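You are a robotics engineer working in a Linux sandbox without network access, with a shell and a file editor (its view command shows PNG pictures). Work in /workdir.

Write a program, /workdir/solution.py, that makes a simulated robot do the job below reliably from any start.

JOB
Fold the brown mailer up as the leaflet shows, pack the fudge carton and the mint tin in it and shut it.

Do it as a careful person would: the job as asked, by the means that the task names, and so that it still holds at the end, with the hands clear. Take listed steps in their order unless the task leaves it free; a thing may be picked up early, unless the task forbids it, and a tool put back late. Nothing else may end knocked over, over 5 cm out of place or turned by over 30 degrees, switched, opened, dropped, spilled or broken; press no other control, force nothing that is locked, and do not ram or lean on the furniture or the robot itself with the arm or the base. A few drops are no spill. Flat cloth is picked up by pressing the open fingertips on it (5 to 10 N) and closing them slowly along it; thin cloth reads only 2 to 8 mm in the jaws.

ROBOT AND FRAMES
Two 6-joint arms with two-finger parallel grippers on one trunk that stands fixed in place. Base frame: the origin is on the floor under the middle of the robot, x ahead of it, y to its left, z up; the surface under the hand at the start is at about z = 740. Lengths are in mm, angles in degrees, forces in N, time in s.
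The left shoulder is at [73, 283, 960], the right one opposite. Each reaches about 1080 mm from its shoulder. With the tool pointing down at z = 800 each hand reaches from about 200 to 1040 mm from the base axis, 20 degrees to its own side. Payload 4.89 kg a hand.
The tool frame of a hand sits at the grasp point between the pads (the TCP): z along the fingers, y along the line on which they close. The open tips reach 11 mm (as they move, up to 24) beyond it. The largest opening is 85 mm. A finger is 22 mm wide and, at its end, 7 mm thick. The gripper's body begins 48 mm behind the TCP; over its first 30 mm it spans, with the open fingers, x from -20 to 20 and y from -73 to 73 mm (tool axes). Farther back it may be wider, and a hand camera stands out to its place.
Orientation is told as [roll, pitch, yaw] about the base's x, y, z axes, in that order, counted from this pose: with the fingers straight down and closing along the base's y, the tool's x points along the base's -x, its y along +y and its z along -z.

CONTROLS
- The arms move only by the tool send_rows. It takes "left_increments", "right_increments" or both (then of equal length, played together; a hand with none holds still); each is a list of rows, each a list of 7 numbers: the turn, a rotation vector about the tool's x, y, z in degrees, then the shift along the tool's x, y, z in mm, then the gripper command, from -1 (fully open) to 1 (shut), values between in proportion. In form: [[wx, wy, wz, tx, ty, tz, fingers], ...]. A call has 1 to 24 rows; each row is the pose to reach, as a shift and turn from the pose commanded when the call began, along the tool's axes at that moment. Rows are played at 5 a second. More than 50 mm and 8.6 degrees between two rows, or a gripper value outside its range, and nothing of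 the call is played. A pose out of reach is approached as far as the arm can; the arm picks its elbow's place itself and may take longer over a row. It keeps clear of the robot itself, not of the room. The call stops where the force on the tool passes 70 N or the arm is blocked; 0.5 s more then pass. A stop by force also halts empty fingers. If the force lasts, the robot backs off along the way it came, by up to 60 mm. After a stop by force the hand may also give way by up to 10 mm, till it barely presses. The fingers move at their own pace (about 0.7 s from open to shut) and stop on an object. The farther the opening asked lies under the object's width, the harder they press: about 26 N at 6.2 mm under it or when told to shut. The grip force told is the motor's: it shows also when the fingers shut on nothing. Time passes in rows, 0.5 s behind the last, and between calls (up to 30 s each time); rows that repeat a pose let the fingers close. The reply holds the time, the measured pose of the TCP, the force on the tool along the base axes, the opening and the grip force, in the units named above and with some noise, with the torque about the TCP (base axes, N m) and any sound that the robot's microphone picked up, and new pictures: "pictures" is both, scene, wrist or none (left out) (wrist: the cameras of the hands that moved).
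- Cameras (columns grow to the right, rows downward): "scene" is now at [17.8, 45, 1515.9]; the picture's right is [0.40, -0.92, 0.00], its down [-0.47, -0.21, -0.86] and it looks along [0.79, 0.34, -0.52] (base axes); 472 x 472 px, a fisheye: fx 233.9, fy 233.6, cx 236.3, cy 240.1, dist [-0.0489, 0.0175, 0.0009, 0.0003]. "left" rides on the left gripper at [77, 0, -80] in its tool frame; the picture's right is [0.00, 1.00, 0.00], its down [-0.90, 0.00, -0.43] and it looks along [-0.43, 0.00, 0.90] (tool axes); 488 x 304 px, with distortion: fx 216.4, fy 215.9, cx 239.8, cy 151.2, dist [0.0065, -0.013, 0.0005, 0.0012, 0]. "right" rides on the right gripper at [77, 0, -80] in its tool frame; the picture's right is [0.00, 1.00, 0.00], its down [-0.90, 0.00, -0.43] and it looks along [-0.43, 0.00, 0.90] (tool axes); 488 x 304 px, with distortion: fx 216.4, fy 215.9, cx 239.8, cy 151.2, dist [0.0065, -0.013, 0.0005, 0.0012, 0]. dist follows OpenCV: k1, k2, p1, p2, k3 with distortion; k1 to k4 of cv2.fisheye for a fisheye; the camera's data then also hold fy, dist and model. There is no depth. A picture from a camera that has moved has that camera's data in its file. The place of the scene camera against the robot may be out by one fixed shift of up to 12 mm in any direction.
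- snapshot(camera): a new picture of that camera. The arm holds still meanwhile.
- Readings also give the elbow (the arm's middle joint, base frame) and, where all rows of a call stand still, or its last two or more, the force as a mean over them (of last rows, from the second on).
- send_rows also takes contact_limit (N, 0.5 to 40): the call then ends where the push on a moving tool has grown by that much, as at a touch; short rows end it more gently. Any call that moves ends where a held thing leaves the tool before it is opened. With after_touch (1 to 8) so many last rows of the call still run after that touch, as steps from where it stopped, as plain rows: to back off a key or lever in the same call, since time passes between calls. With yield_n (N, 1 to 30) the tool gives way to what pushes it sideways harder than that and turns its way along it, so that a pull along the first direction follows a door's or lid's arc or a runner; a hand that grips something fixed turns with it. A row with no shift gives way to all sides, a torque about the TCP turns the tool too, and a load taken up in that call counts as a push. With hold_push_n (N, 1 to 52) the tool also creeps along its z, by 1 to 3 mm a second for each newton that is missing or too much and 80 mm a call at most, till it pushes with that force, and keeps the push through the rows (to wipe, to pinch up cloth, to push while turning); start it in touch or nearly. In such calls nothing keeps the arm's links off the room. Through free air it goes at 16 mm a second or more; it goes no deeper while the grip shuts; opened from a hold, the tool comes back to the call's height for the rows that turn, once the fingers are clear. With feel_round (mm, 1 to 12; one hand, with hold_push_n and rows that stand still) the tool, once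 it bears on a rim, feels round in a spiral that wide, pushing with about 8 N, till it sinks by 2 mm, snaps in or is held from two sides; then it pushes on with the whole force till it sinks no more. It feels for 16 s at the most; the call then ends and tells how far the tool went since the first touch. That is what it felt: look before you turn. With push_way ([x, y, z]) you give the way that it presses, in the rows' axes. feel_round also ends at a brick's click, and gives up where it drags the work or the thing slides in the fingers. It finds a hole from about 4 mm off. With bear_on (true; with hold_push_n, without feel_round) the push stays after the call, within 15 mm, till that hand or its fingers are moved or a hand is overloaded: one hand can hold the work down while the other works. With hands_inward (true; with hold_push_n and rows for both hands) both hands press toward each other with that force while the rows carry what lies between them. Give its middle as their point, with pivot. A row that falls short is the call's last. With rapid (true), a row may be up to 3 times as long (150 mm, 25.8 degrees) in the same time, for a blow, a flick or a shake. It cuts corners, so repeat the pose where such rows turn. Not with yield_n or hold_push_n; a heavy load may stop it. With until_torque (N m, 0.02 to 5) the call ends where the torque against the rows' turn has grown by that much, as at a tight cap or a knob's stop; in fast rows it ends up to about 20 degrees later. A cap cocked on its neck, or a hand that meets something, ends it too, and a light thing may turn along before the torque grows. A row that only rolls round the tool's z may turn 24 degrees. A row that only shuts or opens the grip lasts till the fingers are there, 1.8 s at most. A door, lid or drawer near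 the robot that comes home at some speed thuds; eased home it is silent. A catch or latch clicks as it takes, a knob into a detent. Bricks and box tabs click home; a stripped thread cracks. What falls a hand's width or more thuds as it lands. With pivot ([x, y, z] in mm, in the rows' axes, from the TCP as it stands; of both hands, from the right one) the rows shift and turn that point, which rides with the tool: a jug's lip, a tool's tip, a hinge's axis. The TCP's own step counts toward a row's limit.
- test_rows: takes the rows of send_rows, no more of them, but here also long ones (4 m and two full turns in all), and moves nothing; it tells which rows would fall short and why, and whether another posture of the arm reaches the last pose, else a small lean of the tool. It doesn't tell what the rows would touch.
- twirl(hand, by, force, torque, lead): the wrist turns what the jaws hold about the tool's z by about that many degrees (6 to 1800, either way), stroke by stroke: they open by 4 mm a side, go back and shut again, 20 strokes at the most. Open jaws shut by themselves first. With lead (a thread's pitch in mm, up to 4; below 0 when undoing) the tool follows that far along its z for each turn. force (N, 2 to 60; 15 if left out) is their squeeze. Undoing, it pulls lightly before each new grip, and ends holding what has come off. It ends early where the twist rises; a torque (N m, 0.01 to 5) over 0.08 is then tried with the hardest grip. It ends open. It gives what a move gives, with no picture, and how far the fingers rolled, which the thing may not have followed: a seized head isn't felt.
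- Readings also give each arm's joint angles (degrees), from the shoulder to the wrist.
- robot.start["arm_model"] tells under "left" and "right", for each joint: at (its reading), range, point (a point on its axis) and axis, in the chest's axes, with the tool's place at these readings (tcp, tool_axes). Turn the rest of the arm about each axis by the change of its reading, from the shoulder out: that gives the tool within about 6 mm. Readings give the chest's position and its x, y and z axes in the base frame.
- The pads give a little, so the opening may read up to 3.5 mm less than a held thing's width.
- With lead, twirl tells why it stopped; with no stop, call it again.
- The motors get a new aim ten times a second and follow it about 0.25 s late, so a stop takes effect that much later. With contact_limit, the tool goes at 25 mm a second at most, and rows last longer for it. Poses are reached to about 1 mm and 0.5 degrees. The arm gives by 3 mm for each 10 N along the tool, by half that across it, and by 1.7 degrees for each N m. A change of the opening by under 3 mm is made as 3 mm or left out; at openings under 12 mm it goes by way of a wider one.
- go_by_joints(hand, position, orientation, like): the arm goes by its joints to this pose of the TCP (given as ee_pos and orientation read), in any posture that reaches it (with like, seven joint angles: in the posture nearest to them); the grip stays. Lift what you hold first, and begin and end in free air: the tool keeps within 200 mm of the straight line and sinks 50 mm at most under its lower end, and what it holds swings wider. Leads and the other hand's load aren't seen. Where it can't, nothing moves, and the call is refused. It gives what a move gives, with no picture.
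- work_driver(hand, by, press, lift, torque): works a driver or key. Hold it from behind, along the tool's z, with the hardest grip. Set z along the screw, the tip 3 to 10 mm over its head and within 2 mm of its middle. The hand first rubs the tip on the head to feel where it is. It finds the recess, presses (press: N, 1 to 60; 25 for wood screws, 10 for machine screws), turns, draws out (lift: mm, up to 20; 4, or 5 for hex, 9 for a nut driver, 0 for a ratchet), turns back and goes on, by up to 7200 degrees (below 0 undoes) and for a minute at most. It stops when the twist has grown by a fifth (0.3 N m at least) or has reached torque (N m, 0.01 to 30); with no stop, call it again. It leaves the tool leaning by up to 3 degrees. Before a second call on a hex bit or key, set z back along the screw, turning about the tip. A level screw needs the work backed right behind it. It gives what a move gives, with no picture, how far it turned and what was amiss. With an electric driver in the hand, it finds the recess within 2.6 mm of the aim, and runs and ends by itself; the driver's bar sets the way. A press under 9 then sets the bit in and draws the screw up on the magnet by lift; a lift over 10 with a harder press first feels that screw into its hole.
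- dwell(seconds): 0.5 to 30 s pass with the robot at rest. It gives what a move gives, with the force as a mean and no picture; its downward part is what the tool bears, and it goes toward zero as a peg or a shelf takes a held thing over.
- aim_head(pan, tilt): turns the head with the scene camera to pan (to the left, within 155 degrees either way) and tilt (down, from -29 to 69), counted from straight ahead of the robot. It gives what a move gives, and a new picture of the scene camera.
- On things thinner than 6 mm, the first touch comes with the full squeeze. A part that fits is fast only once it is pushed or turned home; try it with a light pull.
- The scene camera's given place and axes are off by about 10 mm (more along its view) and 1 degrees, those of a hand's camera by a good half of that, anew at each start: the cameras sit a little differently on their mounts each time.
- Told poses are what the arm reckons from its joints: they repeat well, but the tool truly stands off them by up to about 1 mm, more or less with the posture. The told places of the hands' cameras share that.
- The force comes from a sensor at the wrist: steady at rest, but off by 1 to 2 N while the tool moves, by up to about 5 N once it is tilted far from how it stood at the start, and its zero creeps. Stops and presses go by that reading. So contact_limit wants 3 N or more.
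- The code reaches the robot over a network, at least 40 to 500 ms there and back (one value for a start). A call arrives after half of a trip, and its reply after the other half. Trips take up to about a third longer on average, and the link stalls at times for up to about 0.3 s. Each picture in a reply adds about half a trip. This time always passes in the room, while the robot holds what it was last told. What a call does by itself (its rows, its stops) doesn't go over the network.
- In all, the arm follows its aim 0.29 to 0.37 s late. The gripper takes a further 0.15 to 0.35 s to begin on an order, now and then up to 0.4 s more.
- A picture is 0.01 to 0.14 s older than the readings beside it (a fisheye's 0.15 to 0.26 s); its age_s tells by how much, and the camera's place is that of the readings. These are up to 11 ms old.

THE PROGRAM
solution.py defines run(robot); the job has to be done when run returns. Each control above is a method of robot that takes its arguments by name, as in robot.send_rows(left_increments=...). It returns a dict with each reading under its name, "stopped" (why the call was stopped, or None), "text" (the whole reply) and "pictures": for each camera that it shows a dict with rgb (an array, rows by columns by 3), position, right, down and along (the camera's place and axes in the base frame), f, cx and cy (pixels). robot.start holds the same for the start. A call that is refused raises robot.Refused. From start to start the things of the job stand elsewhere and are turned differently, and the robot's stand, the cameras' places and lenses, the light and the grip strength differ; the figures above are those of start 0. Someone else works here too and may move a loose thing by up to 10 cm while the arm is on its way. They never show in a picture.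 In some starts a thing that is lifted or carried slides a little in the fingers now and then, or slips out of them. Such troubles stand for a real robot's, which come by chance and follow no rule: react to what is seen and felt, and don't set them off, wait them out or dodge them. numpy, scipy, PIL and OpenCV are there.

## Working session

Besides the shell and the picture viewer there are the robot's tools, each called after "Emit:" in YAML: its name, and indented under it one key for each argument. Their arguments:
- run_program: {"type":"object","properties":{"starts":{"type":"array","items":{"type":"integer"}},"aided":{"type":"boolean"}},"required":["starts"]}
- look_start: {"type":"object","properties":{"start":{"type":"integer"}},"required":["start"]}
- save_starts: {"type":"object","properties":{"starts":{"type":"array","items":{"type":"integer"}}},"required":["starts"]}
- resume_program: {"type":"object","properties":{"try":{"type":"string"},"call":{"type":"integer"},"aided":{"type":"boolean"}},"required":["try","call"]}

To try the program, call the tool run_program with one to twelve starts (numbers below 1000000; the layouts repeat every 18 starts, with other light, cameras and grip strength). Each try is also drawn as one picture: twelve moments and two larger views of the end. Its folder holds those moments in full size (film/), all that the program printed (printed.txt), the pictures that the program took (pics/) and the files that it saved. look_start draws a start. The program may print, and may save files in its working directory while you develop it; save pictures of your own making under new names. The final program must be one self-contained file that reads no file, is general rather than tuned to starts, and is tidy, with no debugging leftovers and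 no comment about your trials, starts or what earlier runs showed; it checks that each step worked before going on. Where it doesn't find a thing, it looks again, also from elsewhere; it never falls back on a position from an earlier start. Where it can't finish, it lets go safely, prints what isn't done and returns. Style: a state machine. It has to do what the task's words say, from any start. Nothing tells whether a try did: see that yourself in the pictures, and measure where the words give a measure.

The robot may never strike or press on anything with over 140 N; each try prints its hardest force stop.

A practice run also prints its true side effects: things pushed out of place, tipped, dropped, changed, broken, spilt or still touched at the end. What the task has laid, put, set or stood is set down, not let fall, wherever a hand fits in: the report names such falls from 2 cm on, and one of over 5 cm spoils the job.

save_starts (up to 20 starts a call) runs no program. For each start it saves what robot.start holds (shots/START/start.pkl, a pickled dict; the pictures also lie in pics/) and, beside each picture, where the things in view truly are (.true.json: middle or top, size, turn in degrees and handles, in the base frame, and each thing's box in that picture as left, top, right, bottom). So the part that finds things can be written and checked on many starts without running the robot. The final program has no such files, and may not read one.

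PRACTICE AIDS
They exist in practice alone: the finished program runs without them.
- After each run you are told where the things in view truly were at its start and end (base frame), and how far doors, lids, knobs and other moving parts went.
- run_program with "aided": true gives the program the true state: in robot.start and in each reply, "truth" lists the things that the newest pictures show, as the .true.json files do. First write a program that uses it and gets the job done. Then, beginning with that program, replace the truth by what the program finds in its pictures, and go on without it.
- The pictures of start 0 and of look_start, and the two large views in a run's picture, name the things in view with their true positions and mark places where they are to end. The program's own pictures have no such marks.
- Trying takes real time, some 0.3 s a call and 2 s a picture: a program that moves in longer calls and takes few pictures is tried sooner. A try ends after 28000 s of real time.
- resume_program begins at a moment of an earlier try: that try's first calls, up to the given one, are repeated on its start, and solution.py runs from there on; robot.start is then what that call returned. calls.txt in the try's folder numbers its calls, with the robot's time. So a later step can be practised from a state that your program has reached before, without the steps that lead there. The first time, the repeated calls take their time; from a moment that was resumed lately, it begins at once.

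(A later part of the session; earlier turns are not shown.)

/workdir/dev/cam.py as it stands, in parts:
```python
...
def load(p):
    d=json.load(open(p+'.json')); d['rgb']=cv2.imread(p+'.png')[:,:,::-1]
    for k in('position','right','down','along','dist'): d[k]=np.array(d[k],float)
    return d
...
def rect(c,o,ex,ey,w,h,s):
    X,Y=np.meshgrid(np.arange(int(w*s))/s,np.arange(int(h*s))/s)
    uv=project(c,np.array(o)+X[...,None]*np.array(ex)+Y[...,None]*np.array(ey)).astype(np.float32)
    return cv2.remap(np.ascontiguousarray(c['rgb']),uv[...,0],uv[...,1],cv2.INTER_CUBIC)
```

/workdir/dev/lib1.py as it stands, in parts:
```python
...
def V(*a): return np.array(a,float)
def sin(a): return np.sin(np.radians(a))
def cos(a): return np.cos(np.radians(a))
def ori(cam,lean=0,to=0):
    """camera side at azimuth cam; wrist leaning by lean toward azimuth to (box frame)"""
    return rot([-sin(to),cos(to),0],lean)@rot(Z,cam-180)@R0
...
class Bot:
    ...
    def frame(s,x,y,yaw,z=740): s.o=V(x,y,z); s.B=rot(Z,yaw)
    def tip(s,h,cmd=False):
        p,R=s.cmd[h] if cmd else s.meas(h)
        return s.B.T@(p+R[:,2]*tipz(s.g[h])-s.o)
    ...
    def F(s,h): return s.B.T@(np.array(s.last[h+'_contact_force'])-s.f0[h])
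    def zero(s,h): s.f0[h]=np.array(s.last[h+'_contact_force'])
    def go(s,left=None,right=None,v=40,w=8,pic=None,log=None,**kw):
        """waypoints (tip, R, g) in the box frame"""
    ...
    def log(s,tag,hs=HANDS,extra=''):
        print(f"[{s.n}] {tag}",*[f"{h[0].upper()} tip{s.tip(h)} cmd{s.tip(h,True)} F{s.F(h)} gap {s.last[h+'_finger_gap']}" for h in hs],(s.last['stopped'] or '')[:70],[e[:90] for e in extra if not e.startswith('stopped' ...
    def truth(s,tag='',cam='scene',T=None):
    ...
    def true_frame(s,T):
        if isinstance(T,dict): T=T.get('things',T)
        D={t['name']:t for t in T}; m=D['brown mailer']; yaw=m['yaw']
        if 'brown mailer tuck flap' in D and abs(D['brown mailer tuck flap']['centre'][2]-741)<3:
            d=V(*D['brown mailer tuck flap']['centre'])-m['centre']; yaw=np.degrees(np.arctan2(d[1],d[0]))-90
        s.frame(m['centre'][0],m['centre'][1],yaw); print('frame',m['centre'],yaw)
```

Emit:
resume_program:
  try: "runs/004_start7"
  call: 10
  aided: true

```text
start 7: the program ran to its end; ended at 40 s after 14 calls; force stops 0; side effects: gran mailer is still touched; picture: runs/007_start7/film.png
truly, at the start (base frame, mm): brown mailer middle [623.0, -34.0, 741.0], turned -99.0 degrees; fudge carton middle [812.0, 267.0, 749.0], turned -116.0 degrees; brown mailer inside top [627.0, -34.0, 743.0], turned -99.0 degrees; mint tin middle [747.0, -263.0, 749.0], turned 22.0 degrees; brown mailer left front ear middle [559.0, 87.0, 741.0], turned to -0.0 degrees (shut 90.0, open 0.0); brown mailer left inner wall middle [652.0, 147.0, 741.0], turned to 0.0 degrees (shut 90.0, open 0.0); brown mailer left wall top middle [647.0, 115.0, 741.0], turned to 0.0 degrees (shut 90.0, open 0.0); brown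 mailer left outer wall middle [642.0, 83.0, 741.0], turned to -0.0 degrees (shut 90.0, open 0.0); brown mailer right inner wall middle [594.0, -214.0, 741.0], turned to 0.0 degrees (shut 90.0, open 0.0); brown mailer right back ear middle [687.0, -154.0, 741.0], turned to 0.0 degrees (shut 90.0, open 0.0); brown mailer right lid wing middle [771.0, -157.0, 741.0], turned to 0.0 degrees (shut 90.0, open 0.0); brown mailer right wall top middle [599.0, -183.0, 741.0], turned to 0.0 degrees (shut 90.0, open 0.0); brown mailer right outer wall middle [604.0, -150.0, 741.0], turned to -0.0 degrees (shut 90.0, open 0.0); brown mailer front wall middle [541.0, -20.0, 741.0], turned to 0.0 degrees (shut 90.0, open 0.0); brown mailer left back ear middle [721.0, 61.0, 741.0], turned to 0.0 degrees (shut 90.0, open 0.0); brown mailer right front ear middle [525.0, -128.0, 741.0], turned to -0.0 degrees (shut 90.0, open 0.0)
truly, at the end (base frame, mm): brown mailer middle [624.0, -35.0, 741.0], turned -99.0 degrees; brown mailer inside top [627.0, -36.0, 743.0], turned -99.0 degrees; mint tin middle [747.0, -263.0, 749.0], turned 22.0 degrees; brown mailer left outer wall middle [642.0, 81.0, 742.0], turned to 0.0 degrees (shut 90.0, open 0.0); brown mailer front wall middle [541.0, -22.0, 742.0], turned to 0.0 degrees (shut 90.0, open 0.0); brown mailer back wall middle [706.0, -48.0, 741.0], turned to 0.0 degrees (shut 90.0, open 0.0); brown mailer left back ear middle [722.0, 59.0, 742.0], turned to 0.0 degrees (shut 90.0, open 0.0); brown mailer right front ear middle [525.0, -130.0, 742.0], turned to 0.0 degrees (shut 90.0, open 0.0); brown mailer left front ear middle [560.0, 85.0, 742.0], turned to 0.0 degrees (shut 90.0, open 0.0); brown mailer left inner wall middle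 [652.0, 146.0, 742.0], turned to -0.0 degrees (shut 90.0, open 0.0); brown mailer lid middle [787.0, -61.0, 741.0], turned to -0.0 degrees (shut 90.0, open 0.0); brown mailer left lid wing middle [803.0, 36.0, 742.0], turned to 0.0 degrees (shut 90.0, open 0.0); brown mailer right outer wall middle [605.0, -152.0, 741.0], turned to 0.0 degrees (shut 90.0, open 0.0); brown mailer right wall top middle [600.0, -184.0, 742.0], turned to -0.0 degrees (shut 90.0, open 0.0); brown mailer right inner wall middle [595.0, -216.0, 742.0], turned to -0.0 degrees (shut 90.0, open 0.0); brown mailer right lid wing middle [772.0, -159.0, 742.0], turned to 0.0 degrees (shut 90.0, open 0.0)
truly, parts that move: brown mailer left front ear turns from 90 (shut) to 0 (open) degrees: -0 at the start, -0 to -0 on the way, 0 at the end; brown mailer left inner wall turns from 90 (shut) to 0 (open) degrees: 0 at the start, 0 to 0 on the way, -0 at the end; brown mailer left wall top turns from 90 (shut) to 0 (open) degrees: 0 at the start, 0 to 0 on the way, -0 at the end; brown mailer left outer wall turns from 90 (shut) to 0 (open) degrees: -0 at the start, -0 to -0 on the way, 0 at the end; brown mailer right inner wall turns from 90 (shut) to 0 (open) degrees: 0 at the start, 0 to 0 on the way, -0 at the end; brown mailer right back ear turns from 90 (shut) to 0 (open) degrees: 0 at the start, 0 to 0 on the way, 0 at the end; brown mailer right lid wing turns from 90 (shut) to 0 (open) degrees: 0 at the start, 0 to 0 on the way, 0 at the end; brown mailer right wall top turns from 90 (shut) to 0 (open) degrees: 0 at the start, 0 to 0 on the way, -0 at the end
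[4] down R tip[  45. -124.   -0.] cmd[  45.  -124.    -0.8] F[-1.   0.   1.9] gap 0.0  
[5] edge R tip[  45.  -123.4   -0.1] cmd[  45.  -123.4   -0.1] F[0.4 1.3 2.6] gap 0.0 stopped in row 3 (right hand): the force on the tool changed by as muc 
L 62.70728779857939
[6] push R tip[  45.4 -121.7    0.1] cmd[  45.  -120.4   -0.5] F[-0.4 -1.9  3.5] gap 0.0  
[7] 3 R tip[  45.1 -121.     1.2] cmd[  45.  -120.3    2.6] F[ 0.  -0.2  0.4] gap 0.0  
[8] 6 R tip[  44.9 -120.1    4.7] cmd[  45.  -120.1    5.7] F[-0.2  0.1  0.1] gap 0.0  
[9] 10 R tip[  45.5 -119.8    9.5] cmd[  45.  -119.5    9.9] F[ 0.  -0.3 -0.5] gap 0.0  
[10] 20 R tip[  44.6 -117.2   18.9] cmd[  45.  -116.8   19.9] F[ 0.2 -0.1  0. ] gap 0.0  
[11] 30 R tip[  44.8 -112.4   28.2] cmd[  45.  -112.4   29.4] F[-0.3 -0.4 -0.2] gap 0.0  
  TRUTH 30 (array([-0.2,  1. ,  1. ]), np.float64(0.2), 0) BW=0 FW=0 LBE=0 LFE=0 LIW=-0 LLW=0 LOW=0 L=-0 RFE=0 RIW=-0 RLW=0 ROW=0 RWT=-0
[13] off R tip[  45.  -138.4   28.8] cmd[  45.  -138.3   29.9] F[-0.2  0.3  0.2] gap 0.0  
  TRUTH off (array([-0.2,  1. ,  1. ]), np.float64(0.2), 0) BW=0 FW=0 LBE=0 LFE=0 LIW=-0 LLW=0 LOW=0 L=-0 RFE=0 RIW=-0 RLW=0 ROW=0 RWT=-0
```

```bash
cd /workdir; cat > dev/e1.py <<'E'
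def run(robot):
    b=Bot(robot); b.frame(623,-35,-99.2)
    b.go(right=([45,-130,15],ori(0)))
    b.go(right=([45,-122,3],))
    b.go(right=[(None,)]*2); b.zero('right')
    b.go(right=([45,-122,-0.3],),v=2,log='down')
    for y in(-119,-117,-115,-113):
        b.go(right=[([45,y,-0.3],)]*2,log='in')
    L=58
    def at(a,d,zz=0): return V(45,-54-(L-d)*cos(a)-6.7,-0.3+(L)*sin(a)+zz)
    for a in(3,6,10,20,30):
        b.go(right=(at(a,5.5),),v=2,log=str(a))
    b.truth('30','right')
    b.go(right=(at(30,2)+V(0,-25,0),),log='off')
    b.truth('off','right')
E
dev/mk lib1.py e1.py
```

```text
(no output)
```

Emit:
resume_program:
  try: "runs/004_start7"
  call: 10
  aided: true

```text
start 7: the program ran to its end; ended at 43 s after 16 calls; force stops 0; side effects: gran mailer is still touched; picture: runs/008_start7/film.png
truly, at the start (base frame, mm): brown mailer middle [623.0, -34.0, 741.0], turned -99.0 degrees; fudge carton middle [812.0, 267.0, 749.0], turned -116.0 degrees; brown mailer inside top [627.0, -34.0, 743.0], turned -99.0 degrees; mint tin middle [747.0, -263.0, 749.0], turned 22.0 degrees; brown mailer left front ear middle [559.0, 87.0, 741.0], turned to -0.0 degrees (shut 90.0, open 0.0); brown mailer left inner wall middle [652.0, 147.0, 741.0], turned to 0.0 degrees (shut 90.0, open 0.0); brown mailer left wall top middle [647.0, 115.0, 741.0], turned to 0.0 degrees (shut 90.0, open 0.0); brown mailer left outer wall middle [642.0, 83.0, 741.0], turned to -0.0 degrees (shut 90.0, open 0.0); brown mailer right inner wall middle [594.0, -214.0, 741.0], turned to 0.0 degrees (shut 90.0, open 0.0); brown mailer right back ear middle [687.0, -154.0, 741.0], turned to 0.0 degrees (shut 90.0, open 0.0); brown mailer right lid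 wing middle [771.0, -157.0, 741.0], turned to 0.0 degrees (shut 90.0, open 0.0); brown mailer right wall top middle [599.0, -183.0, 741.0], turned to 0.0 degrees (shut 90.0, open 0.0); brown mailer right outer wall middle [604.0, -150.0, 741.0], turned to -0.0 degrees (shut 90.0, open 0.0); brown mailer front wall middle [541.0, -20.0, 741.0], turned to 0.0 degrees (shut 90.0, open 0.0); brown mailer left back ear middle [721.0, 61.0, 741.0], turned to 0.0 degrees (shut 90.0, open 0.0); brown mailer right front ear middle [525.0, -128.0, 741.0], turned to -0.0 degrees (shut 90.0, open 0.0)
truly, at the end (base frame, mm): brown mailer middle [626.0, -36.0, 741.0], turned -98.0 degrees; brown mailer inside top [630.0, -37.0, 743.0], turned -98.0 degrees; mint tin middle [747.0, -263.0, 749.0], turned 22.0 degrees; brown mailer left outer wall middle [642.0, 81.0, 742.0], turned to 0.0 degrees (shut 90.0, open 0.0); brown mailer front wall middle [543.0, -25.0, 742.0], turned to 0.3 degrees (shut 90.0, open 0.0); brown mailer back wall middle [709.0, -48.0, 742.0], turned to 0.0 degrees (shut 90.0, open 0.0); brown mailer left back ear middle [722.0, 60.0, 742.0], turned to 0.0 degrees (shut 90.0, open 0.0); brown mailer right front ear middle [529.0, -133.0, 742.0], turned to 0.0 degrees (shut 90.0, open 0.0); brown mailer left front ear middle [560.0, 83.0, 742.0], turned to 0.0 degrees (shut 90.0, open 0.0); brown mailer left inner wall middle [651.0, 145.0, 742.0], turned to -0.0 degrees (shut 90.0, open 0.0); brown mailer lid middle [790.0, -59.0, 742.0], turned to -0.0 degrees (shut 90.0, open 0.0); brown mailer left lid wing middle [804.0, 38.0, 742.0], turned to 0.0 degrees (shut 90.0, open 0.0); brown mailer right outer wall middle [609.0, -153.0, 741.0], turned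 to -0.0 degrees (shut 90.0, open 0.0); brown mailer right wall top middle [605.0, -186.0, 741.0], turned to 0.0 degrees (shut 90.0, open 0.0); brown mailer right inner wall middle [600.0, -218.0, 742.0], turned to 0.0 degrees (shut 90.0, open 0.0); brown mailer right lid wing middle [777.0, -157.0, 742.0], turned to 0.0 degrees (shut 90.0, open 0.0)
truly, parts that move: brown mailer left front ear turns from 90 (shut) to 0 (open) degrees: -0 at the start, -0 to -0 on the way, 0 at the end; brown mailer left inner wall turns from 90 (shut) to 0 (open) degrees: 0 at the start, 0 to 0 on the way, -0 at the end; brown mailer left wall top turns from 90 (shut) to 0 (open) degrees: 0 at the start, 0 to 0 on the way, -0 at the end; brown mailer left outer wall turns from 90 (shut) to 0 (open) degrees: -0 at the start, -0 to -0 on the way, 0 at the end; brown mailer right inner wall turns from 90 (shut) to 0 (open) degrees: 0 at the start, 0 to 0 on the way, 0 at the end; brown mailer right back ear turns from 90 (shut) to 0 (open) degrees: 0 at the start, 0 to 0 on the way, 0 at the end; brown mailer right lid wing turns from 90 (shut) to 0 (open) degrees: 0 at the start, 0 to 0 on the way, 0 at the end; brown mailer right wall top turns from 90 (shut) to 0 (open) degrees: 0 at the start, 0 to 0 on the way, 0 at the end
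[4] down R tip[  45.3 -122.2   -0. ] cmd[  45.  -122.    -0.3] F[0.1 0.3 1.2] gap 0.0  
[5] in R tip[  44.7 -120.4   -0.1] cmd[  45.  -119.    -0.3] F[ 0.4 -1.8  2.8] gap 0.0  
[6] in R tip[  45.3 -118.4   -0.1] cmd[  45.  -117.    -0.3] F[ 0.  -3.3  3. ] gap 0.0  
[7] in R tip[  45.3 -117.8   -0. ] cmd[  45.  -115.    -0.3] F[ 1.8 -5.3  3.5] gap 0.0  
[8] in R tip[  45.7 -115.7   -0. ] cmd[  45.  -113.    -0.3] F[ 2.2 -6.7  3.7] gap 0.0  
[9] 3 R tip[  45.8 -115.2    1.5] cmd[  45.  -113.1    2.7] F[ 2.9 -4.5 -0.4] gap 0.0  
[10] 6 R tip[  45.7 -115.     4.1] cmd[  45.  -112.9    5.8] F[ 1.3 -4.1 -1.1] gap 0.0  
[11] 10 R tip[  45.6 -113.     9.2] cmd[  45.  -112.4    9.8] F[-0.   0.1 -0.2] gap 0.0  
[12] 20 R tip[  44.7 -110.3   19.9] cmd[  45.  -110.    19.5] F[-0.4  0.  -0.3] gap 0.0  
[13] 30 R tip[  44.7 -106.4   28.3] cmd[  45.  -106.2   28.7] F[-0.1 -0.1 -0.2] gap 0.0  
  TRUTH 30 (array([0.5, 3.1, 1. ]), np.float64(1.2), 0) BW=0 FW=0 LBE=0 LFE=0 LIW=-0 LLW=0 LOW=0 L=-0 RFE=0 RIW=0 RLW=0 ROW=-0 RWT=0
[15] off R tip[  44.8 -134.1   28.4] cmd[  45.  -134.2   28.7] F[ 0.  -0.2 -0.1] gap 0.0  
  TRUTH off (array([0.5, 3.1, 1. ]), np.float64(1.2), 0) BW=0 FW=0 LBE=0 LFE=0 LIW=-0 LLW=0 LOW=0 L=-0 RFE=0 RIW=0 RLW=0 ROW=-0 RWT=0
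```

```bash
cd /workdir; cat > dev/e1.py <<'E'
def run(robot):
    b=Bot(robot); b.frame(623,-35,-99.2)
    b.go(right=([45,-130,40],ori(0)),left=([-40,10,30],))
    x=30
    b.go(left=([x,30,20],ori(180,30,130)),right=([x,-122,10],ori(0)))
    b.zero('left')
    b.go(left=([x,30,-8],),v=3,contact_limit=4,log='touch')
    b.go(left=(b.tip('left')+V(0,0,-12),),log='press')
    b.go(right=[([x,-122,3],)]*2); b.zero('right')
    b.go(right=([x,-122,-0.3],),v=2,log='down')
    L=58
    def at(a,d,zz=0): return V(x,-54-(L-d)*cos(a)-6.7,-0.3+(L)*sin(a)+zz)
    b.go(right=[(at(0,4),),(at(0,9),),(None,)],v=3); b.log('in')
    for a in(4,8,14,20,30):
        b.go(right=(at(a,9),),v=3,log=str(a))
    b.truth('30','right')
    b.go(right=(at(30,2)+V(0,-25,0),),log='off')
    b.truth('off','right')
    if b.T['front wall']['now']<3: return
    def push(a,r=45):
        # hand leans with the wall; tip edge bears on the wall's outer face
        return V(x,-54-r*cos(a)-1.4*sin(a)-6.7,1.4+r*sin(a)-1.4*cos(a))
    b.go(right=[([x,-130,3],ori(0,35,-90)),([x,-112,3],)],v=10,log='under')
    b.truth('under','right')
E
dev/mk lib1.py e1.py
```

```text
(no output)
```

Emit:
resume_program:
  try: "runs/004_start7"
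  call: 10
  aided: true

```text
start 7: the program ran to its end; ended at 45 s after 17 calls; force stops 0; side effects: gran mailer is still touched; picture: runs/009_start7/film.png
truly, at the start (base frame, mm): brown mailer middle [623.0, -34.0, 741.0], turned -99.0 degrees; fudge carton middle [812.0, 267.0, 749.0], turned -116.0 degrees; brown mailer inside top [627.0, -34.0, 743.0], turned -99.0 degrees; mint tin middle [747.0, -263.0, 749.0], turned 22.0 degrees; brown mailer left front ear middle [559.0, 87.0, 741.0], turned to -0.0 degrees (shut 90.0, open 0.0); brown mailer left inner wall middle [652.0, 147.0, 741.0], turned to 0.0 degrees (shut 90.0, open 0.0); brown mailer left wall top middle [647.0, 115.0, 741.0], turned to 0.0 degrees (shut 90.0, open 0.0); brown mailer left outer wall middle [642.0, 83.0, 741.0], turned to -0.0 degrees (shut 90.0, open 0.0); brown mailer right inner wall middle [594.0, -214.0, 741.0], turned to 0.0 degrees (shut 90.0, open 0.0); brown mailer right back ear middle [687.0, -154.0, 741.0], turned to 0.0 degrees (shut 90.0, open 0.0); brown mailer right lid wing middle [771.0, -157.0, 741.0], turned to 0.0 degrees (shut 90.0, open 0.0); brown mailer right wall top middle [599.0, -183.0, 741.0], turned to 0.0 degrees (shut 90.0, open 0.0); brown mailer right outer wall middle [604.0, -150.0, 741.0], turned to -0.0 degrees (shut 90.0, open 0.0); brown mailer front wall middle [541.0, -20.0, 741.0], turned to 0.0 degrees (shut 90.0, open 0.0); brown mailer left back ear middle [721.0, 61.0, 741.0], turned to 0.0 degrees (shut 90.0, open 0.0); brown mailer right front ear middle [525.0, -128.0, 741.0], turned to -0.0 degrees (shut 90.0, open 0.0)
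truly, at the end (base frame, mm): brown mailer middle [627.0, -37.0, 741.0], turned -99.0 degrees; brown mailer inside top [631.0, -37.0, 743.0], turned -99.0 degrees; mint tin middle [747.0, -263.0, 749.0], turned 22.0 degrees; brown mailer front wall middle [545.0, -24.0, 746.0], turned to 9.0 degrees (shut 90.0, open 0.0); brown mailer back wall middle [710.0, -49.0, 742.0], turned to 0.0 degrees (shut 90.0, open 0.0); brown mailer right front ear middle [530.0, -132.0, 746.0], turned to 0.0 degrees (shut 90.0, open 0.0); brown mailer right back ear middle [692.0, -156.0, 742.0], turned to 0.0 degrees (shut 90.0, open 0.0); brown mailer right outer wall middle [609.0, -153.0, 742.0], turned to 0.0 degrees (shut 90.0, open 0.0); brown mailer lid middle [790.0, -62.0, 742.0], turned to -0.0 degrees (shut 90.0, open 0.0); brown mailer left back ear middle [724.0, 58.0, 742.0], turned to 0.0 degrees (shut 90.0, open 0.0); brown mailer left front ear middle [562.0, 83.0, 746.0], turned to 0.0 degrees (shut 90.0, open 0.0); brown mailer left outer wall middle [645.0, 80.0, 742.0], turned to 0.0 degrees (shut 90.0, open 0.0); brown mailer right lid wing middle [776.0, -159.0, 742.0], turned to 0.0 degrees (shut 90.0, open 0.0); brown mailer right inner wall middle [599.0, -218.0, 742.0], turned to -0.0 degrees (shut 90.0, open 0.0); brown mailer left lid wing middle [806.0, 36.0, 742.0], turned to 0.0 degrees (shut 90.0, open 0.0); brown mailer tuck flap middle [868.0, -73.0, 741.0], turned to 0.0 degrees (shut 90.0, open 0.0)
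truly, parts that move: brown mailer left front ear turns from 90 (shut) to 0 (open) degrees: -0 at the start, -0 to -0 on the way, 0 at the end; brown mailer left inner wall turns from 90 (shut) to 0 (open) degrees: 0 at the start, 0 to 0 on the way, -0 at the end; brown mailer left wall top turns from 90 (shut) to 0 (open) degrees: 0 at the start, 0 to 0 on the way, -0 at the end; brown mailer left outer wall turns from 90 (shut) to 0 (open) degrees: -0 at the start, -0 to -0 on the way, 0 at the end; brown mailer right inner wall turns from 90 (shut) to 0 (open) degrees: 0 at the start, 0 to 0 on the way, -0 at the end; brown mailer right back ear turns from 90 (shut) to 0 (open) degrees: 0 at the start, 0 to 0 on the way, 0 at the end; brown mailer right lid wing turns from 90 (shut) to 0 (open) degrees: 0 at the start, 0 to 0 on the way, 0 at the end; brown mailer right wall top turns from 90 (shut) to 0 (open) degrees: 0 at the start, 0 to 0 on the way, -0 at the end
[3] touch L tip[32.8 29.4  7.3] cmd[32.8 29.4  7.3] F[-0.  -0.4  2.3] gap 0.0 stopped in row 5 (left hand): the force on the tool changed by as much 
[4] press L tip[32.9 29.4  6.1] cmd[32.8 29.4 -4.7] F[-0.8 -6.4 25.4] gap 0.0  
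[6] down R tip[  30.2 -123.    -0.1] cmd[  30.  -122.    -0.3] F[-0.2  0.5  0.1] gap 0.0  
[7] in L tip[32.  31.9  6.1] cmd[32.8 29.4 -4.7] F[-1.3  1.3 23.7] gap 0.0 R tip[  30.5 -114.6   -0.1] cmd[  30.  -109.7   -0.3] F[  0.  -10.1   1.4] gap 0.0  
[8] 4 R tip[  30.7 -114.4    2.1] cmd[  30.  -109.6    3.7] F[  1.1 -10.1  -0.6] gap 0.0  
[9] 8 R tip[  30.4 -113.5    6.6] cmd[  30.  -109.2    7.8] F[ -1.5 -10.5  -1.1] gap 0.0  
[10] 14 R tip[  30.5 -112.5   12.7] cmd[  30.  -108.2   13.7] F[ 0.5 -9.  -2. ] gap 0.0  
[11] 20 R tip[  30.4 -111.1   17.6] cmd[  30.  -106.7   19.5] F[ 0.6 -9.3 -1.9] gap 0.0  
[12] 30 R tip[  30.6 -106.4   28.1] cmd[  30.  -103.1   28.7] F[ 2.1 -9.  -0.4] gap 0.0  
  TRUTH 30 (array([1.3, 4.3, 1. ]), np.float64(0.2), 0) BW=0 FW=29 LBE=0 LFE=0 LIW=-0 LLW=0 LOW=0 L=-0 RFE=0 RIW=-0 RLW=0 ROW=0 TF=0
[14] off R tip[  29.9 -134.2   28.8] cmd[  30.  -134.2   28.7] F[-0.1 -0.3 -0.5] gap 0.0  
  TRUTH off (array([1.3, 4.3, 1. ]), np.float64(0.2), 0) BW=0 FW=9 LBE=0 LFE=0 LIW=-0 LLW=0 LOW=0 L=-0 RFE=0 RIW=-0 RLW=0 ROW=0 TF=0
[16] under R tip[  30.7 -112.2    3.1] cmd[  30. -112.    3.] F[-0.3  0.5 -2.6] gap 0.0  
  TRUTH under (array([1.3, 4.3, 1. ]), np.float64(0.2), 0) BW=0 FW=9 LBE=0 LFE=0 LLW=0 LOW=0 L=-0 RBE=0 RFE=0 RIW=-0 RLW=0 ROW=0 TF=0
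```

```bash
cd /workdir; cat runs/009_start7/calls.txt | tr '\n' ';'; cat > dev/e1.py <<'E'
def run(robot):
    b=Bot(robot); b.frame(623,-35,-99.2)
    x=30;L=58
    def at(a,d,zz=0): return V(x,-54-(L-d)*cos(a)-6.7,-0.3+(L)*sin(a)+zz)
    b.cmd['right']=(b.o+b.B@at(30,9)+V(0,0,23.7),b.B@ori(0))
    def at(a): return V(x,-50-(L-4)*cos(a)-6.7,(L-4)*sin(a)+1)
    b.go(right=[(at(a),) for a in(35,40,45,50)],log='50')
    b.truth('50','right')
    b.go(right=(at(50)+V(0,-35,0),))
    b.truth('off','right')
    b.frame(*(b.o+b.B@V(1.3,4.3,0))[:2],-99)
    def push(a,r=45): return V(x,-54-r*cos(a)-1.4*sin(a)-6.7,1.4+r*sin(a)-1.4*cos(a))
    b.go(right=[([x,-125,5],),([x,-112,5],)],v=20)
    b.zero('right')
    b.go(right=[([x,-100,15],),([x,-80,30],),(push(90),),(None,),(None,)],v=10,log='90')
    b.truth('90','right')
    b.go(right=(push(90)+V(0,-45,-10),),v=10)
    b.truth('off','right')
    robot.dwell(seconds=20)
    b.truth('20s','right')
    b.go(right=[(push(90),),(push(105),),(push(120),),(None,),(None,)],v=10,log='120')
    b.truth('120','right')
    b.go(right=[(push(105),),(push(90),),(push(90)+V(0,-45,-10),)],v=10)
    b.truth('off','right')
    robot.dwell(seconds=20)
    b.truth('20s','right')
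E
dev/mk lib1.py e1.py
```

```text
1 1.3 s aim_head;2 5.0 s send_rows;3 6.9 s send_rows;4 10.3 s send_rows;5 11.8 s send_rows;6 12.9 s send_rows;7 14.1 s send_rows;8 15.2 s send_rows;9 17.9 s send_rows;10 19.9 s send_rows;11 23.2 s send_rows;12 24.8 s send_rows;13 26.5 s send_rows;14 27.6 s send_rows;15 29.0 s send_rows;16 30.3 s send_rows;17 32.4 s send_rows;18 33.7 s send_rows;19 35.0 s send_rows;20 36.5 s send_rows;21 37.9 s send_rows;22 39.6 s send_rows;23 39.9 s snapshot;24 41.1 s send_rows;25 41.4 s snapshot;26 43.9 s send_rows;27 44.2 s snapshot;
```

Emit:
resume_program:
  try: "runs/009_start7"
  call: 22
  aided: true

```text
start 7: the program ran to its end; ended at 100 s after 17 calls; force stops 0; side effects: gran mailer is still touched; picture: runs/010_start7/film.png
truly, at the start (base frame, mm): brown mailer middle [623.0, -34.0, 741.0], turned -99.0 degrees; fudge carton middle [812.0, 267.0, 749.0], turned -116.0 degrees; brown mailer inside top [627.0, -34.0, 743.0], turned -99.0 degrees; mint tin middle [747.0, -263.0, 749.0], turned 22.0 degrees; brown mailer left front ear middle [559.0, 87.0, 741.0], turned to -0.0 degrees (shut 90.0, open 0.0); brown mailer left inner wall middle [652.0, 147.0, 741.0], turned to 0.0 degrees (shut 90.0, open 0.0); brown mailer left wall top middle [647.0, 115.0, 741.0], turned to 0.0 degrees (shut 90.0, open 0.0); brown mailer left outer wall middle [642.0, 83.0, 741.0], turned to -0.0 degrees (shut 90.0, open 0.0); brown mailer right inner wall middle [594.0, -214.0, 741.0], turned to 0.0 degrees (shut 90.0, open 0.0); brown mailer right back ear middle [687.0, -154.0, 741.0], turned to 0.0 degrees (shut 90.0, open 0.0); brown mailer right lid wing middle [771.0, -157.0, 741.0], turned to 0.0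 degrees (shut 90.0, open 0.0); brown mailer right wall top middle [599.0, -183.0, 741.0], turned to 0.0 degrees (shut 90.0, open 0.0); brown mailer right outer wall middle [604.0, -150.0, 741.0], turned to -0.0 degrees (shut 90.0, open 0.0); brown mailer front wall middle [541.0, -20.0, 741.0], turned to 0.0 degrees (shut 90.0, open 0.0); brown mailer left back ear middle [721.0, 61.0, 741.0], turned to 0.0 degrees (shut 90.0, open 0.0); brown mailer right front ear middle [525.0, -128.0, 741.0], turned to -0.0 degrees (shut 90.0, open 0.0)
truly, at the end (base frame, mm): brown mailer middle [639.0, -38.0, 741.0], turned -99.0 degrees; brown mailer inside top [643.0, -39.0, 743.0], turned -99.0 degrees; mint tin middle [747.0, -263.0, 749.0], turned 22.0 degrees; brown mailer front wall middle [567.0, -27.0, 763.0], turned to 48.3 degrees (shut 90.0, open 0.0); brown mailer back wall middle [722.0, -51.0, 742.0], turned to 0.0 degrees (shut 90.0, open 0.0); brown mailer right front ear middle [551.0, -135.0, 762.0], turned to 0.0 degrees (shut 90.0, open 0.0); brown mailer right outer wall middle [621.0, -155.0, 742.0], turned to 0.1 degrees (shut 90.0, open 0.0); brown mailer lid middle [803.0, -64.0, 742.0], turned to -0.0 degrees (shut 90.0, open 0.0); brown mailer left back ear middle [737.0, 56.0, 742.0], turned to 0.1 degrees (shut 90.0, open 0.0); brown mailer left outer wall middle [657.0, 78.0, 742.0], turned to 0.1 degrees (shut 90.0, open 0.0); brown mailer left front ear middle [584.0, 80.0, 762.0], turned to 0.0 degrees (shut 90.0, open 0.0); brown mailer right lid wing middle [788.0, -161.0, 742.0], turned to 0.0 degrees (shut 90.0, open 0.0); brown mailer right inner wall middle [611.0, -219.0, 742.0], turned to -0.0 degrees (shut 90.0, open 0.0); brown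 mailer left lid wing middle [818.0, 34.0, 742.0], turned to 0.0 degrees (shut 90.0, open 0.0); brown mailer left inner wall middle [667.0, 143.0, 742.0], turned to -0.0 degrees (shut 90.0, open 0.0); brown mailer tuck flap middle [880.0, -76.0, 741.0], turned to 0.0 degrees (shut 90.0, open 0.0)
truly, parts that move: brown mailer left front ear turns from 90 (shut) to 0 (open) degrees: -0 at the start, -0 to -0 on the way, 0 at the end; brown mailer left inner wall turns from 90 (shut) to 0 (open) degrees: 0 at the start, 0 to 0 on the way, -0 at the end; brown mailer left wall top turns from 90 (shut) to 0 (open) degrees: 0 at the start, 0 to 0 on the way, -0 at the end; brown mailer left outer wall turns from 90 (shut) to 0 (open) degrees: -0 at the start, -0 to 0.1 on the way, 0.1 at the end; brown mailer right inner wall turns from 90 (shut) to 0 (open) degrees: 0 at the start, 0 to 0 on the way, -0 at the end; brown mailer right back ear turns from 90 (shut) to 0 (open) degrees: 0 at the start, 0 to 0.1 on the way, 0.1 at the end; brown mailer right lid wing turns from 90 (shut) to 0 (open) degrees: 0 at the start, 0 to 0 on the way, 0 at the end; brown mailer right wall top turns from 90 (shut) to 0 (open) degrees: 0 at the start, 0 to 0 on the way, -0 at the end
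[1] 50 R tip[ 30.3 -94.7  43.1] cmd[ 30.  -91.4  42.4] F[ 1.5 -8.7  3.4] gap 0.0  
  TRUTH 50 (array([1.3, 4.3, 1. ]), np.float64(0.2), 0) BW=0 FW=47 LBE=0 LFE=0 LLW=0 LOW=0 L=-0 RBE=0 RFE=0 RIW=-0 RLW=0 ROW=0 TF=0
  TRUTH off (array([1.3, 4.3, 1. ]), np.float64(0.2), 0) BW=0 FW=20 LBE=0 LFE=0 LIW=-0 LLW=0 LOW=0 L=-0 RFE=0 RIW=-0 RLW=0 ROW=0 TF=0
[6] 90 R tip[ 29.9 -63.5  45.4] cmd[ 30.  -62.1  46.4] F[-1.  15.8 -7.4] gap 0.0  
  TRUTH 90 (array([-1., 13.,  1.]), np.float64(0.0), 0) BW=0 FW=82 LBE=0 LFE=0 LIW=-0 LLW=0 LOW=0 L=-0 RBE=0 RFE=0 RIW=-0 RLW=0 ROW=0
  TRUTH off (array([-1., 13.,  1.]), np.float64(0.0), 0) BW=0 FW=42 LBE=0 LFE=0 LIW=-0 LLW=0 LOW=0 L=-0 RFE=0 RIW=-0 RLW=0 ROW=0 TF=0
  TRUTH 20s (array([-1., 13.,  1.]), np.float64(0.0), 0) BW=0 FW=42 LBE=0 LFE=0 LIW=-0 LLW=0 LOW=0 L=-0 RFE=0 RIW=-0 RLW=0 ROW=0 TF=0
[11] 120 R tip[ 29.8 -36.2  53.4] cmd[ 30.  -39.4  41.1] F[ 0.4 20.9 18.6] gap 0.0  
  TRUTH 120 (array([-1., 13.,  1.]), np.float64(0.0), 0) BW=0 FW=103 LBE=0 LFE=0 LIW=-0 LLW=0 LOW=0 L=-0 RBE=0 RFE=0 RIW=-0 RLW=0 ROW=0
  TRUTH off (array([-1., 13.,  1.]), np.float64(0.0), 0) BW=0 FW=48 LBE=0 LFE=0 LIW=-0 LLW=0 LOW=0 L=-0 RFE=0 RIW=-0 RLW=0 ROW=0 TF=0
  TRUTH 20s (array([-0.9, 12. ,  1. ]), np.float64(0.0), 0) BW=0 FW=48 LBE=0 LFE=0 LIW=-0 LLW=0 LOW=0 L=-0 RFE=0 RIW=-0 RLW=0 ROW=0 TF=0
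```

```bash
cd /workdir/dev; python3 - <<'E'
from cam import *
out=[]
for s in range(18):
    c=load(f'../shots/{s}/pics/000_scene')
    im=rect(c,[1450,900,740],[0,-1,0],[-1,0,0],1800,1100,0.26).copy()
    for x in range(400,1401,200): cv2.line(im,(0,int((1450-x)*.26)),(467,int((1450-x)*.26)),(255,255,0)); cv2.putText(im,str(x),(0,int((1450-x)*.26)),0,.35,(255,0,0))
    cv2.line(im,(234,0),(234,290),(255,255,0)); cv2.putText(im,str(s),(430,20),0,.7,(255,0,0),2)
    out.append(im)
out+= [out[0]*0]*2
cv2.imwrite('../m.png',np.vstack([np.hstack(out[i:i+4]) for i in range(0,20,4)])[:,:,::-1])
E
```

```text
(no output)
```

View /workdir/m.png

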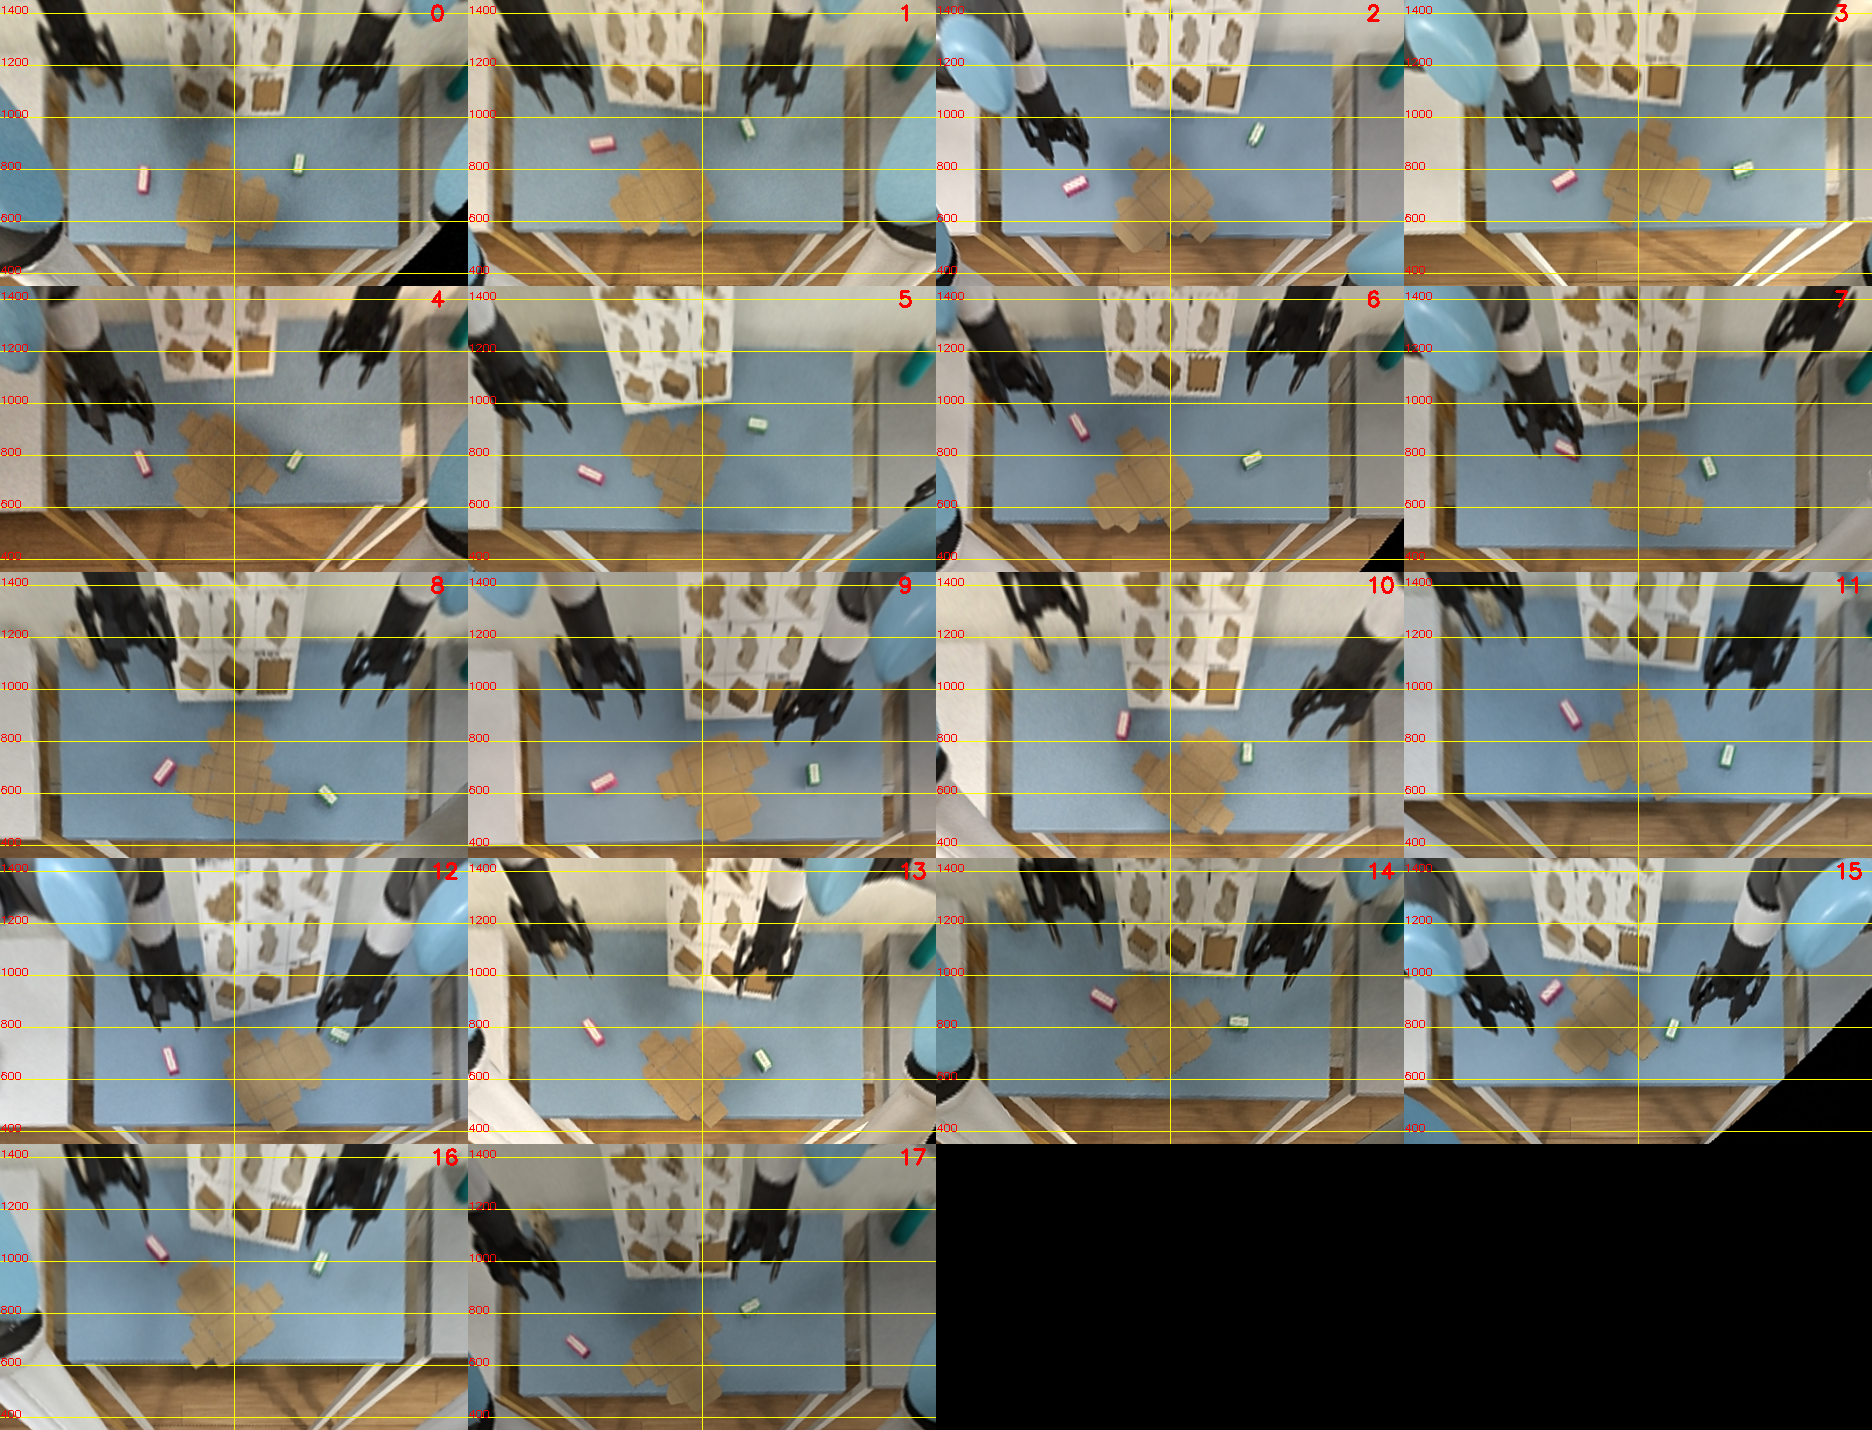

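```bash
cd /workdir; cat > dev/e1.py <<'E'
def run(robot):
    b=Bot(robot); b.true_frame(robot.start['truth'])
    robot.aim_head(pan=0,tilt=55)
    o=b.o.copy(); yaw=np.degrees(np.arctan2(b.B[1,0],b.B[0,0]))
    b.frame(0,0,0)
    b.go(right=([500,-380,250],))
    c=V(o[0],o[1],0)
    b.go(left=[(c+V(0,0,120),ori(180),-1),(c+V(0,0,15),)]); b.zero('left')
    b.go(left=(c+V(0,0,-8),),v=3,contact_limit=4,log='touch')
    z=b.tip('left')[2]
    b.go(left=(c+V(0,0,z-4),),log='press')
    c2=c+V(-50,40,z-4)
    b.go(left=(c2,),v=10,log='drag'); b.truth('drag')
    b.go(left=(c2,ori(180-60)),w=5,log='turn'); b.truth('turn -60')
    b.go(left=(c2,ori(180-19)),w=5,log='turn'); b.truth('turn -19')
    c3=V(410+100,0,z-4)
    b.go(left=(c3,),v=10,log='drag'); b.truth('drag')
    b.go(left=(c3+V(0,0,-8),),log='hold')
    b.go(right=([310,-50,100],ori(270),1)); b.go(right=([310,-50,10],)); b.zero('right')
    for zz in(-5,-20,-50):
        b.go(right=([310+max(0,-zz-20)*.5,-50,zz],),v=5,log=str(zz)); b.truth(str(zz),'right')
        if b.F('right')[2]>15: break
    b.go(right=([310,-50,60],),v=10,log='up',pic='both'); b.truth('up',T=b.last['truth'])
E
dev/mk lib1.py e1.py
```

```text
(no output)
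```

Emit:
run_program:
  starts: [9]
  aided: true

```text
start 9: the program ran to its end; ended at 35 s after 21 calls; force stops 0; side effects: gran mailer is still touched; gran mailer back is still touched; picture: runs/011_start9/film.png
truly, at the start (base frame, mm): brown mailer middle [673.0, -46.0, 741.0], turned 109.0 degrees; fudge carton middle [621.0, 363.0, 749.0], turned 117.0 degrees; brown mailer inside top [669.0, -47.0, 743.0], turned 109.0 degrees; mint tin middle [639.0, -426.0, 749.0], turned -175.0 degrees; brown mailer left lid wing middle [547.0, -193.0, 741.0], turned to 0.0 degrees (shut 90.0, open 0.0); brown mailer tuck flap middle [442.0, -124.0, 741.0], turned to -0.0 degrees (shut 90.0, open 0.0); brown mailer left back ear middle [630.0, -175.0, 741.0], turned to 0.0 degrees (shut 90.0, open 0.0); brown mailer lid middle [516.0, -99.0, 741.0], turned to -0.0 degrees (shut 90.0, open 0.0); brown mailer back wall middle [593.0, -73.0, 741.0], turned to -0.0 degrees (shut 90.0, open 0.0); brown mailer right inner wall middle [614.0, 127.0, 741.0], turned to 0.0 degrees (shut 90.0, open 0.0); brown mailer right wall top middle [624.0, 97.0, 741.0], turned to 0.0 degrees (shut 90.0, open 0.0); brown mailer left outer wall middle [711.0, -158.0, 741.0], turned to -0.0 degrees (shut 90.0, open 0.0); brown mailer left wall top middle [721.0, -189.0, 741.0], turned to 0.0 degrees (shut 90.0, open 0.0); brown mailer left inner wall middle [732.0, -219.0, 741.0], turned to 0.0 degrees (shut 90.0, open 0.0); brown mailer right back ear middle [560.0, 30.0, 741.0], turned to 0.0 degrees (shut 90.0, open 0.0); brown mailer right outer wall middle [635.0, 66.0, 741.0], turned to -0.0 degrees (shut 90.0, open 0.0)
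truly, at the end (base frame, mm): brown mailer middle [530.0, -2.0, 741.0], turned 114.0 degrees; fudge carton middle [621.0, 363.0, 749.0], turned 117.0 degrees; brown mailer inside top [526.0, -4.0, 743.0], turned 114.0 degrees; brown mailer back wall middle [453.0, -36.0, 743.0], turned to 2.3 degrees (shut 90.0, open 0.0); brown mailer front wall middle [605.0, 32.0, 742.0], turned to 0.0 degrees (shut 90.0, open 0.0); brown mailer tuck flap middle [308.0, -102.0, 738.0], turned to -0.0 degrees (shut 90.0, open 0.0); brown mailer lid middle [379.0, -70.0, 742.0], turned to -4.8 degrees (shut 90.0, open 0.0); brown mailer right lid wing middle [338.0, 20.0, 742.0], turned to 0.0 degrees (shut 90.0, open 0.0); brown mailer right outer wall middle [481.0, 106.0, 742.0], turned to 0.9 degrees (shut 90.0, open 0.0); brown mailer right back ear middle [410.0, 63.0, 743.0], turned to 1.4 degrees (shut 90.0, open 0.0); brown mailer left outer wall middle [578.0, -110.0, 742.0], turned to 0.0 degrees (shut 90.0, open 0.0); brown mailer left back ear middle [499.0, -135.0, 743.0], turned to 0.1 degrees (shut 90.0, open 0.0); brown mailer right front ear middle [560.0, 131.0, 742.0], turned to 1.4 degrees (shut 90.0, open 0.0); brown mailer right wall top middle [468.0, 136.0, 742.0], turned to 0.0 degrees (shut 90.0, open 0.0); brown mailer left front ear middle [649.0, -67.0, 742.0], turned to 0.0 degrees (shut 90.0, open 0.0); brown mailer left wall top middle [592.0, -140.0, 742.0], turned to 0.0 degrees (shut 90.0, open 0.0)
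truly, parts that move: brown mailer left lid wing turns from 90 (shut) to 0 (open) degrees: 0 at the start, 0 to 0 on the way, 0 at the end; brown mailer tuck flap turns from 90 (shut) to 0 (open) degrees: -0 at the start, -0 to -0 on the way, -0 at the end; brown mailer left back ear turns from 90 (shut) to 0 (open) degrees: 0 at the start, 0 to 0.1 on the way, 0.1 at the end; brown mailer lid turns from 90 (shut) to 0 (open) degrees: -0 at the start, -18.3 to -0 on the way, -4.8 at the end; brown mailer back wall turns from 90 (shut) to 0 (open) degrees: -0 at the start, -0 to 5.2 on the way, 2.3 at the end; brown mailer right inner wall turns from 90 (shut) to 0 (open) degrees: 0 at the start, 0 to 0 on the way, 0 at the end; brown mailer right wall top turns from 90 (shut) to 0 (open) degrees: 0 at the start, 0 to 0 on the way, 0 at the end; brown mailer left outer wall turns from 90 (shut) to 0 (open) degrees: -0 at the start, -0 to -0 on the way, 0 at the end
frame [673.0, -46.0, 741.0] -251.34211152588045
[3] touch L tip[673.2 -45.4   4.1] cmd[673.2 -45.4   4.1] F[0.2 0.1 0.5] gap 85.1 stopped in row 6 (left hand): the force on the tool changed by as much 
[4] press L tip[673.4 -46.3   4. ] cmd[673.  -46.    0.1] F[-1.8  2.4  7.6] gap 85.7  
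[5] drag L tip[624.2  -7.5   4. ] cmd[623.   -6.    0.1] F[ 0.9 -2.   7.7] gap 86.0  
  TRUTH drag (array([631., -17.,   1.]), np.float64(110.0), 0) BW=0 FW=0 LBE=0 LFE=0 LOW=0 LWT=0 L=-0 RBE=0 RFE=0 RIW=0 ROW=0 RWT=0
[7] turn L tip[623.7  -7.2   4.2] cmd[623.   -6.    0.1] F[ 0.3 -0.7  7.7] gap 85.7  
  TRUTH turn -60 (array([625., -11.,   1.]), np.float64(109.0), 0) BW=0 FW=0 LBE=0 LFE=0 LOW=0 LWT=0 L=-0 RBE=0 RFE=0 RIW=0 ROW=0 RWT=0
[9] turn L tip[624.1  -6.9   4. ] cmd[623.   -6.    0.1] F[ 2.1 -0.3  6.4] gap 85.7  
  TRUTH turn -19 (array([624., -11.,   1.]), np.float64(110.0), 0) BW=-0 FW=0 LBE=0 LFE=0 LOW=0 LWT=0 L=0 RBE=0 RFE=0 RIW=0 ROW=0 RWT=0
[11] drag L tip[512.4  -1.    3.9] cmd[510.    0.    0.1] F[ 4.1 -0.3  6.3] gap 86.0  
  TRUTH drag (array([530.,  -1.,   1.]), np.float64(115.0), 0) BW=0 FW=0 LBE=0 LFE=0 LOW=0 LWT=0 L=-0 RBE=0 RFE=0 RLW=0 ROW=0 RWT=0
[13] hold L tip[511.5  -1.2   3.3] cmd[510.    0.   -7.9] F[-2.7  3.2 24.3] gap 86.0  
[16] -5 R tip[311.  -49.7  -1.5] cmd[310. -50.  -5.] F[-0.8  0.9  9.2] gap 0.0  
  TRUTH -5 (array([530.,  -1.,   2.]), np.float64(114.0), 0) BW=4 FW=0 LBE=0 LFE=0 LOW=0 L=-9 RBE=0 RFE=0 RLW=0 ROW=0 RWT=0 TF=-0
[18] -20 R tip[312.3 -48.9 -13.6] cmd[310. -50. -20.] F[ 1.3 -0.6 15.2] gap 0.0  
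  TRUTH -20 (array([529.,  -2.,   5.]), np.float64(114.0), 2) BW=5 FW=0 LBE=0 LFE=0 LOW=0 L=-18 RBE=2 RFE=2 RLW=0 ROW=2 RWT=0 TF=-0
[20] up R tip[310.8 -49.9  60.4] cmd[310. -50.  60.] F[-0.1 -0.4 -1. ] gap 0.0  
  TRUTH up (array([530.,  -2.,   1.]), np.float64(114.0), 0) BW=2 FW=0 LBE=0 LFE=0 LOW=0 LWT=0 L=-5 RBE=1 RFE=1 RLW=0 ROW=1 RWT=0 TF=-0
```

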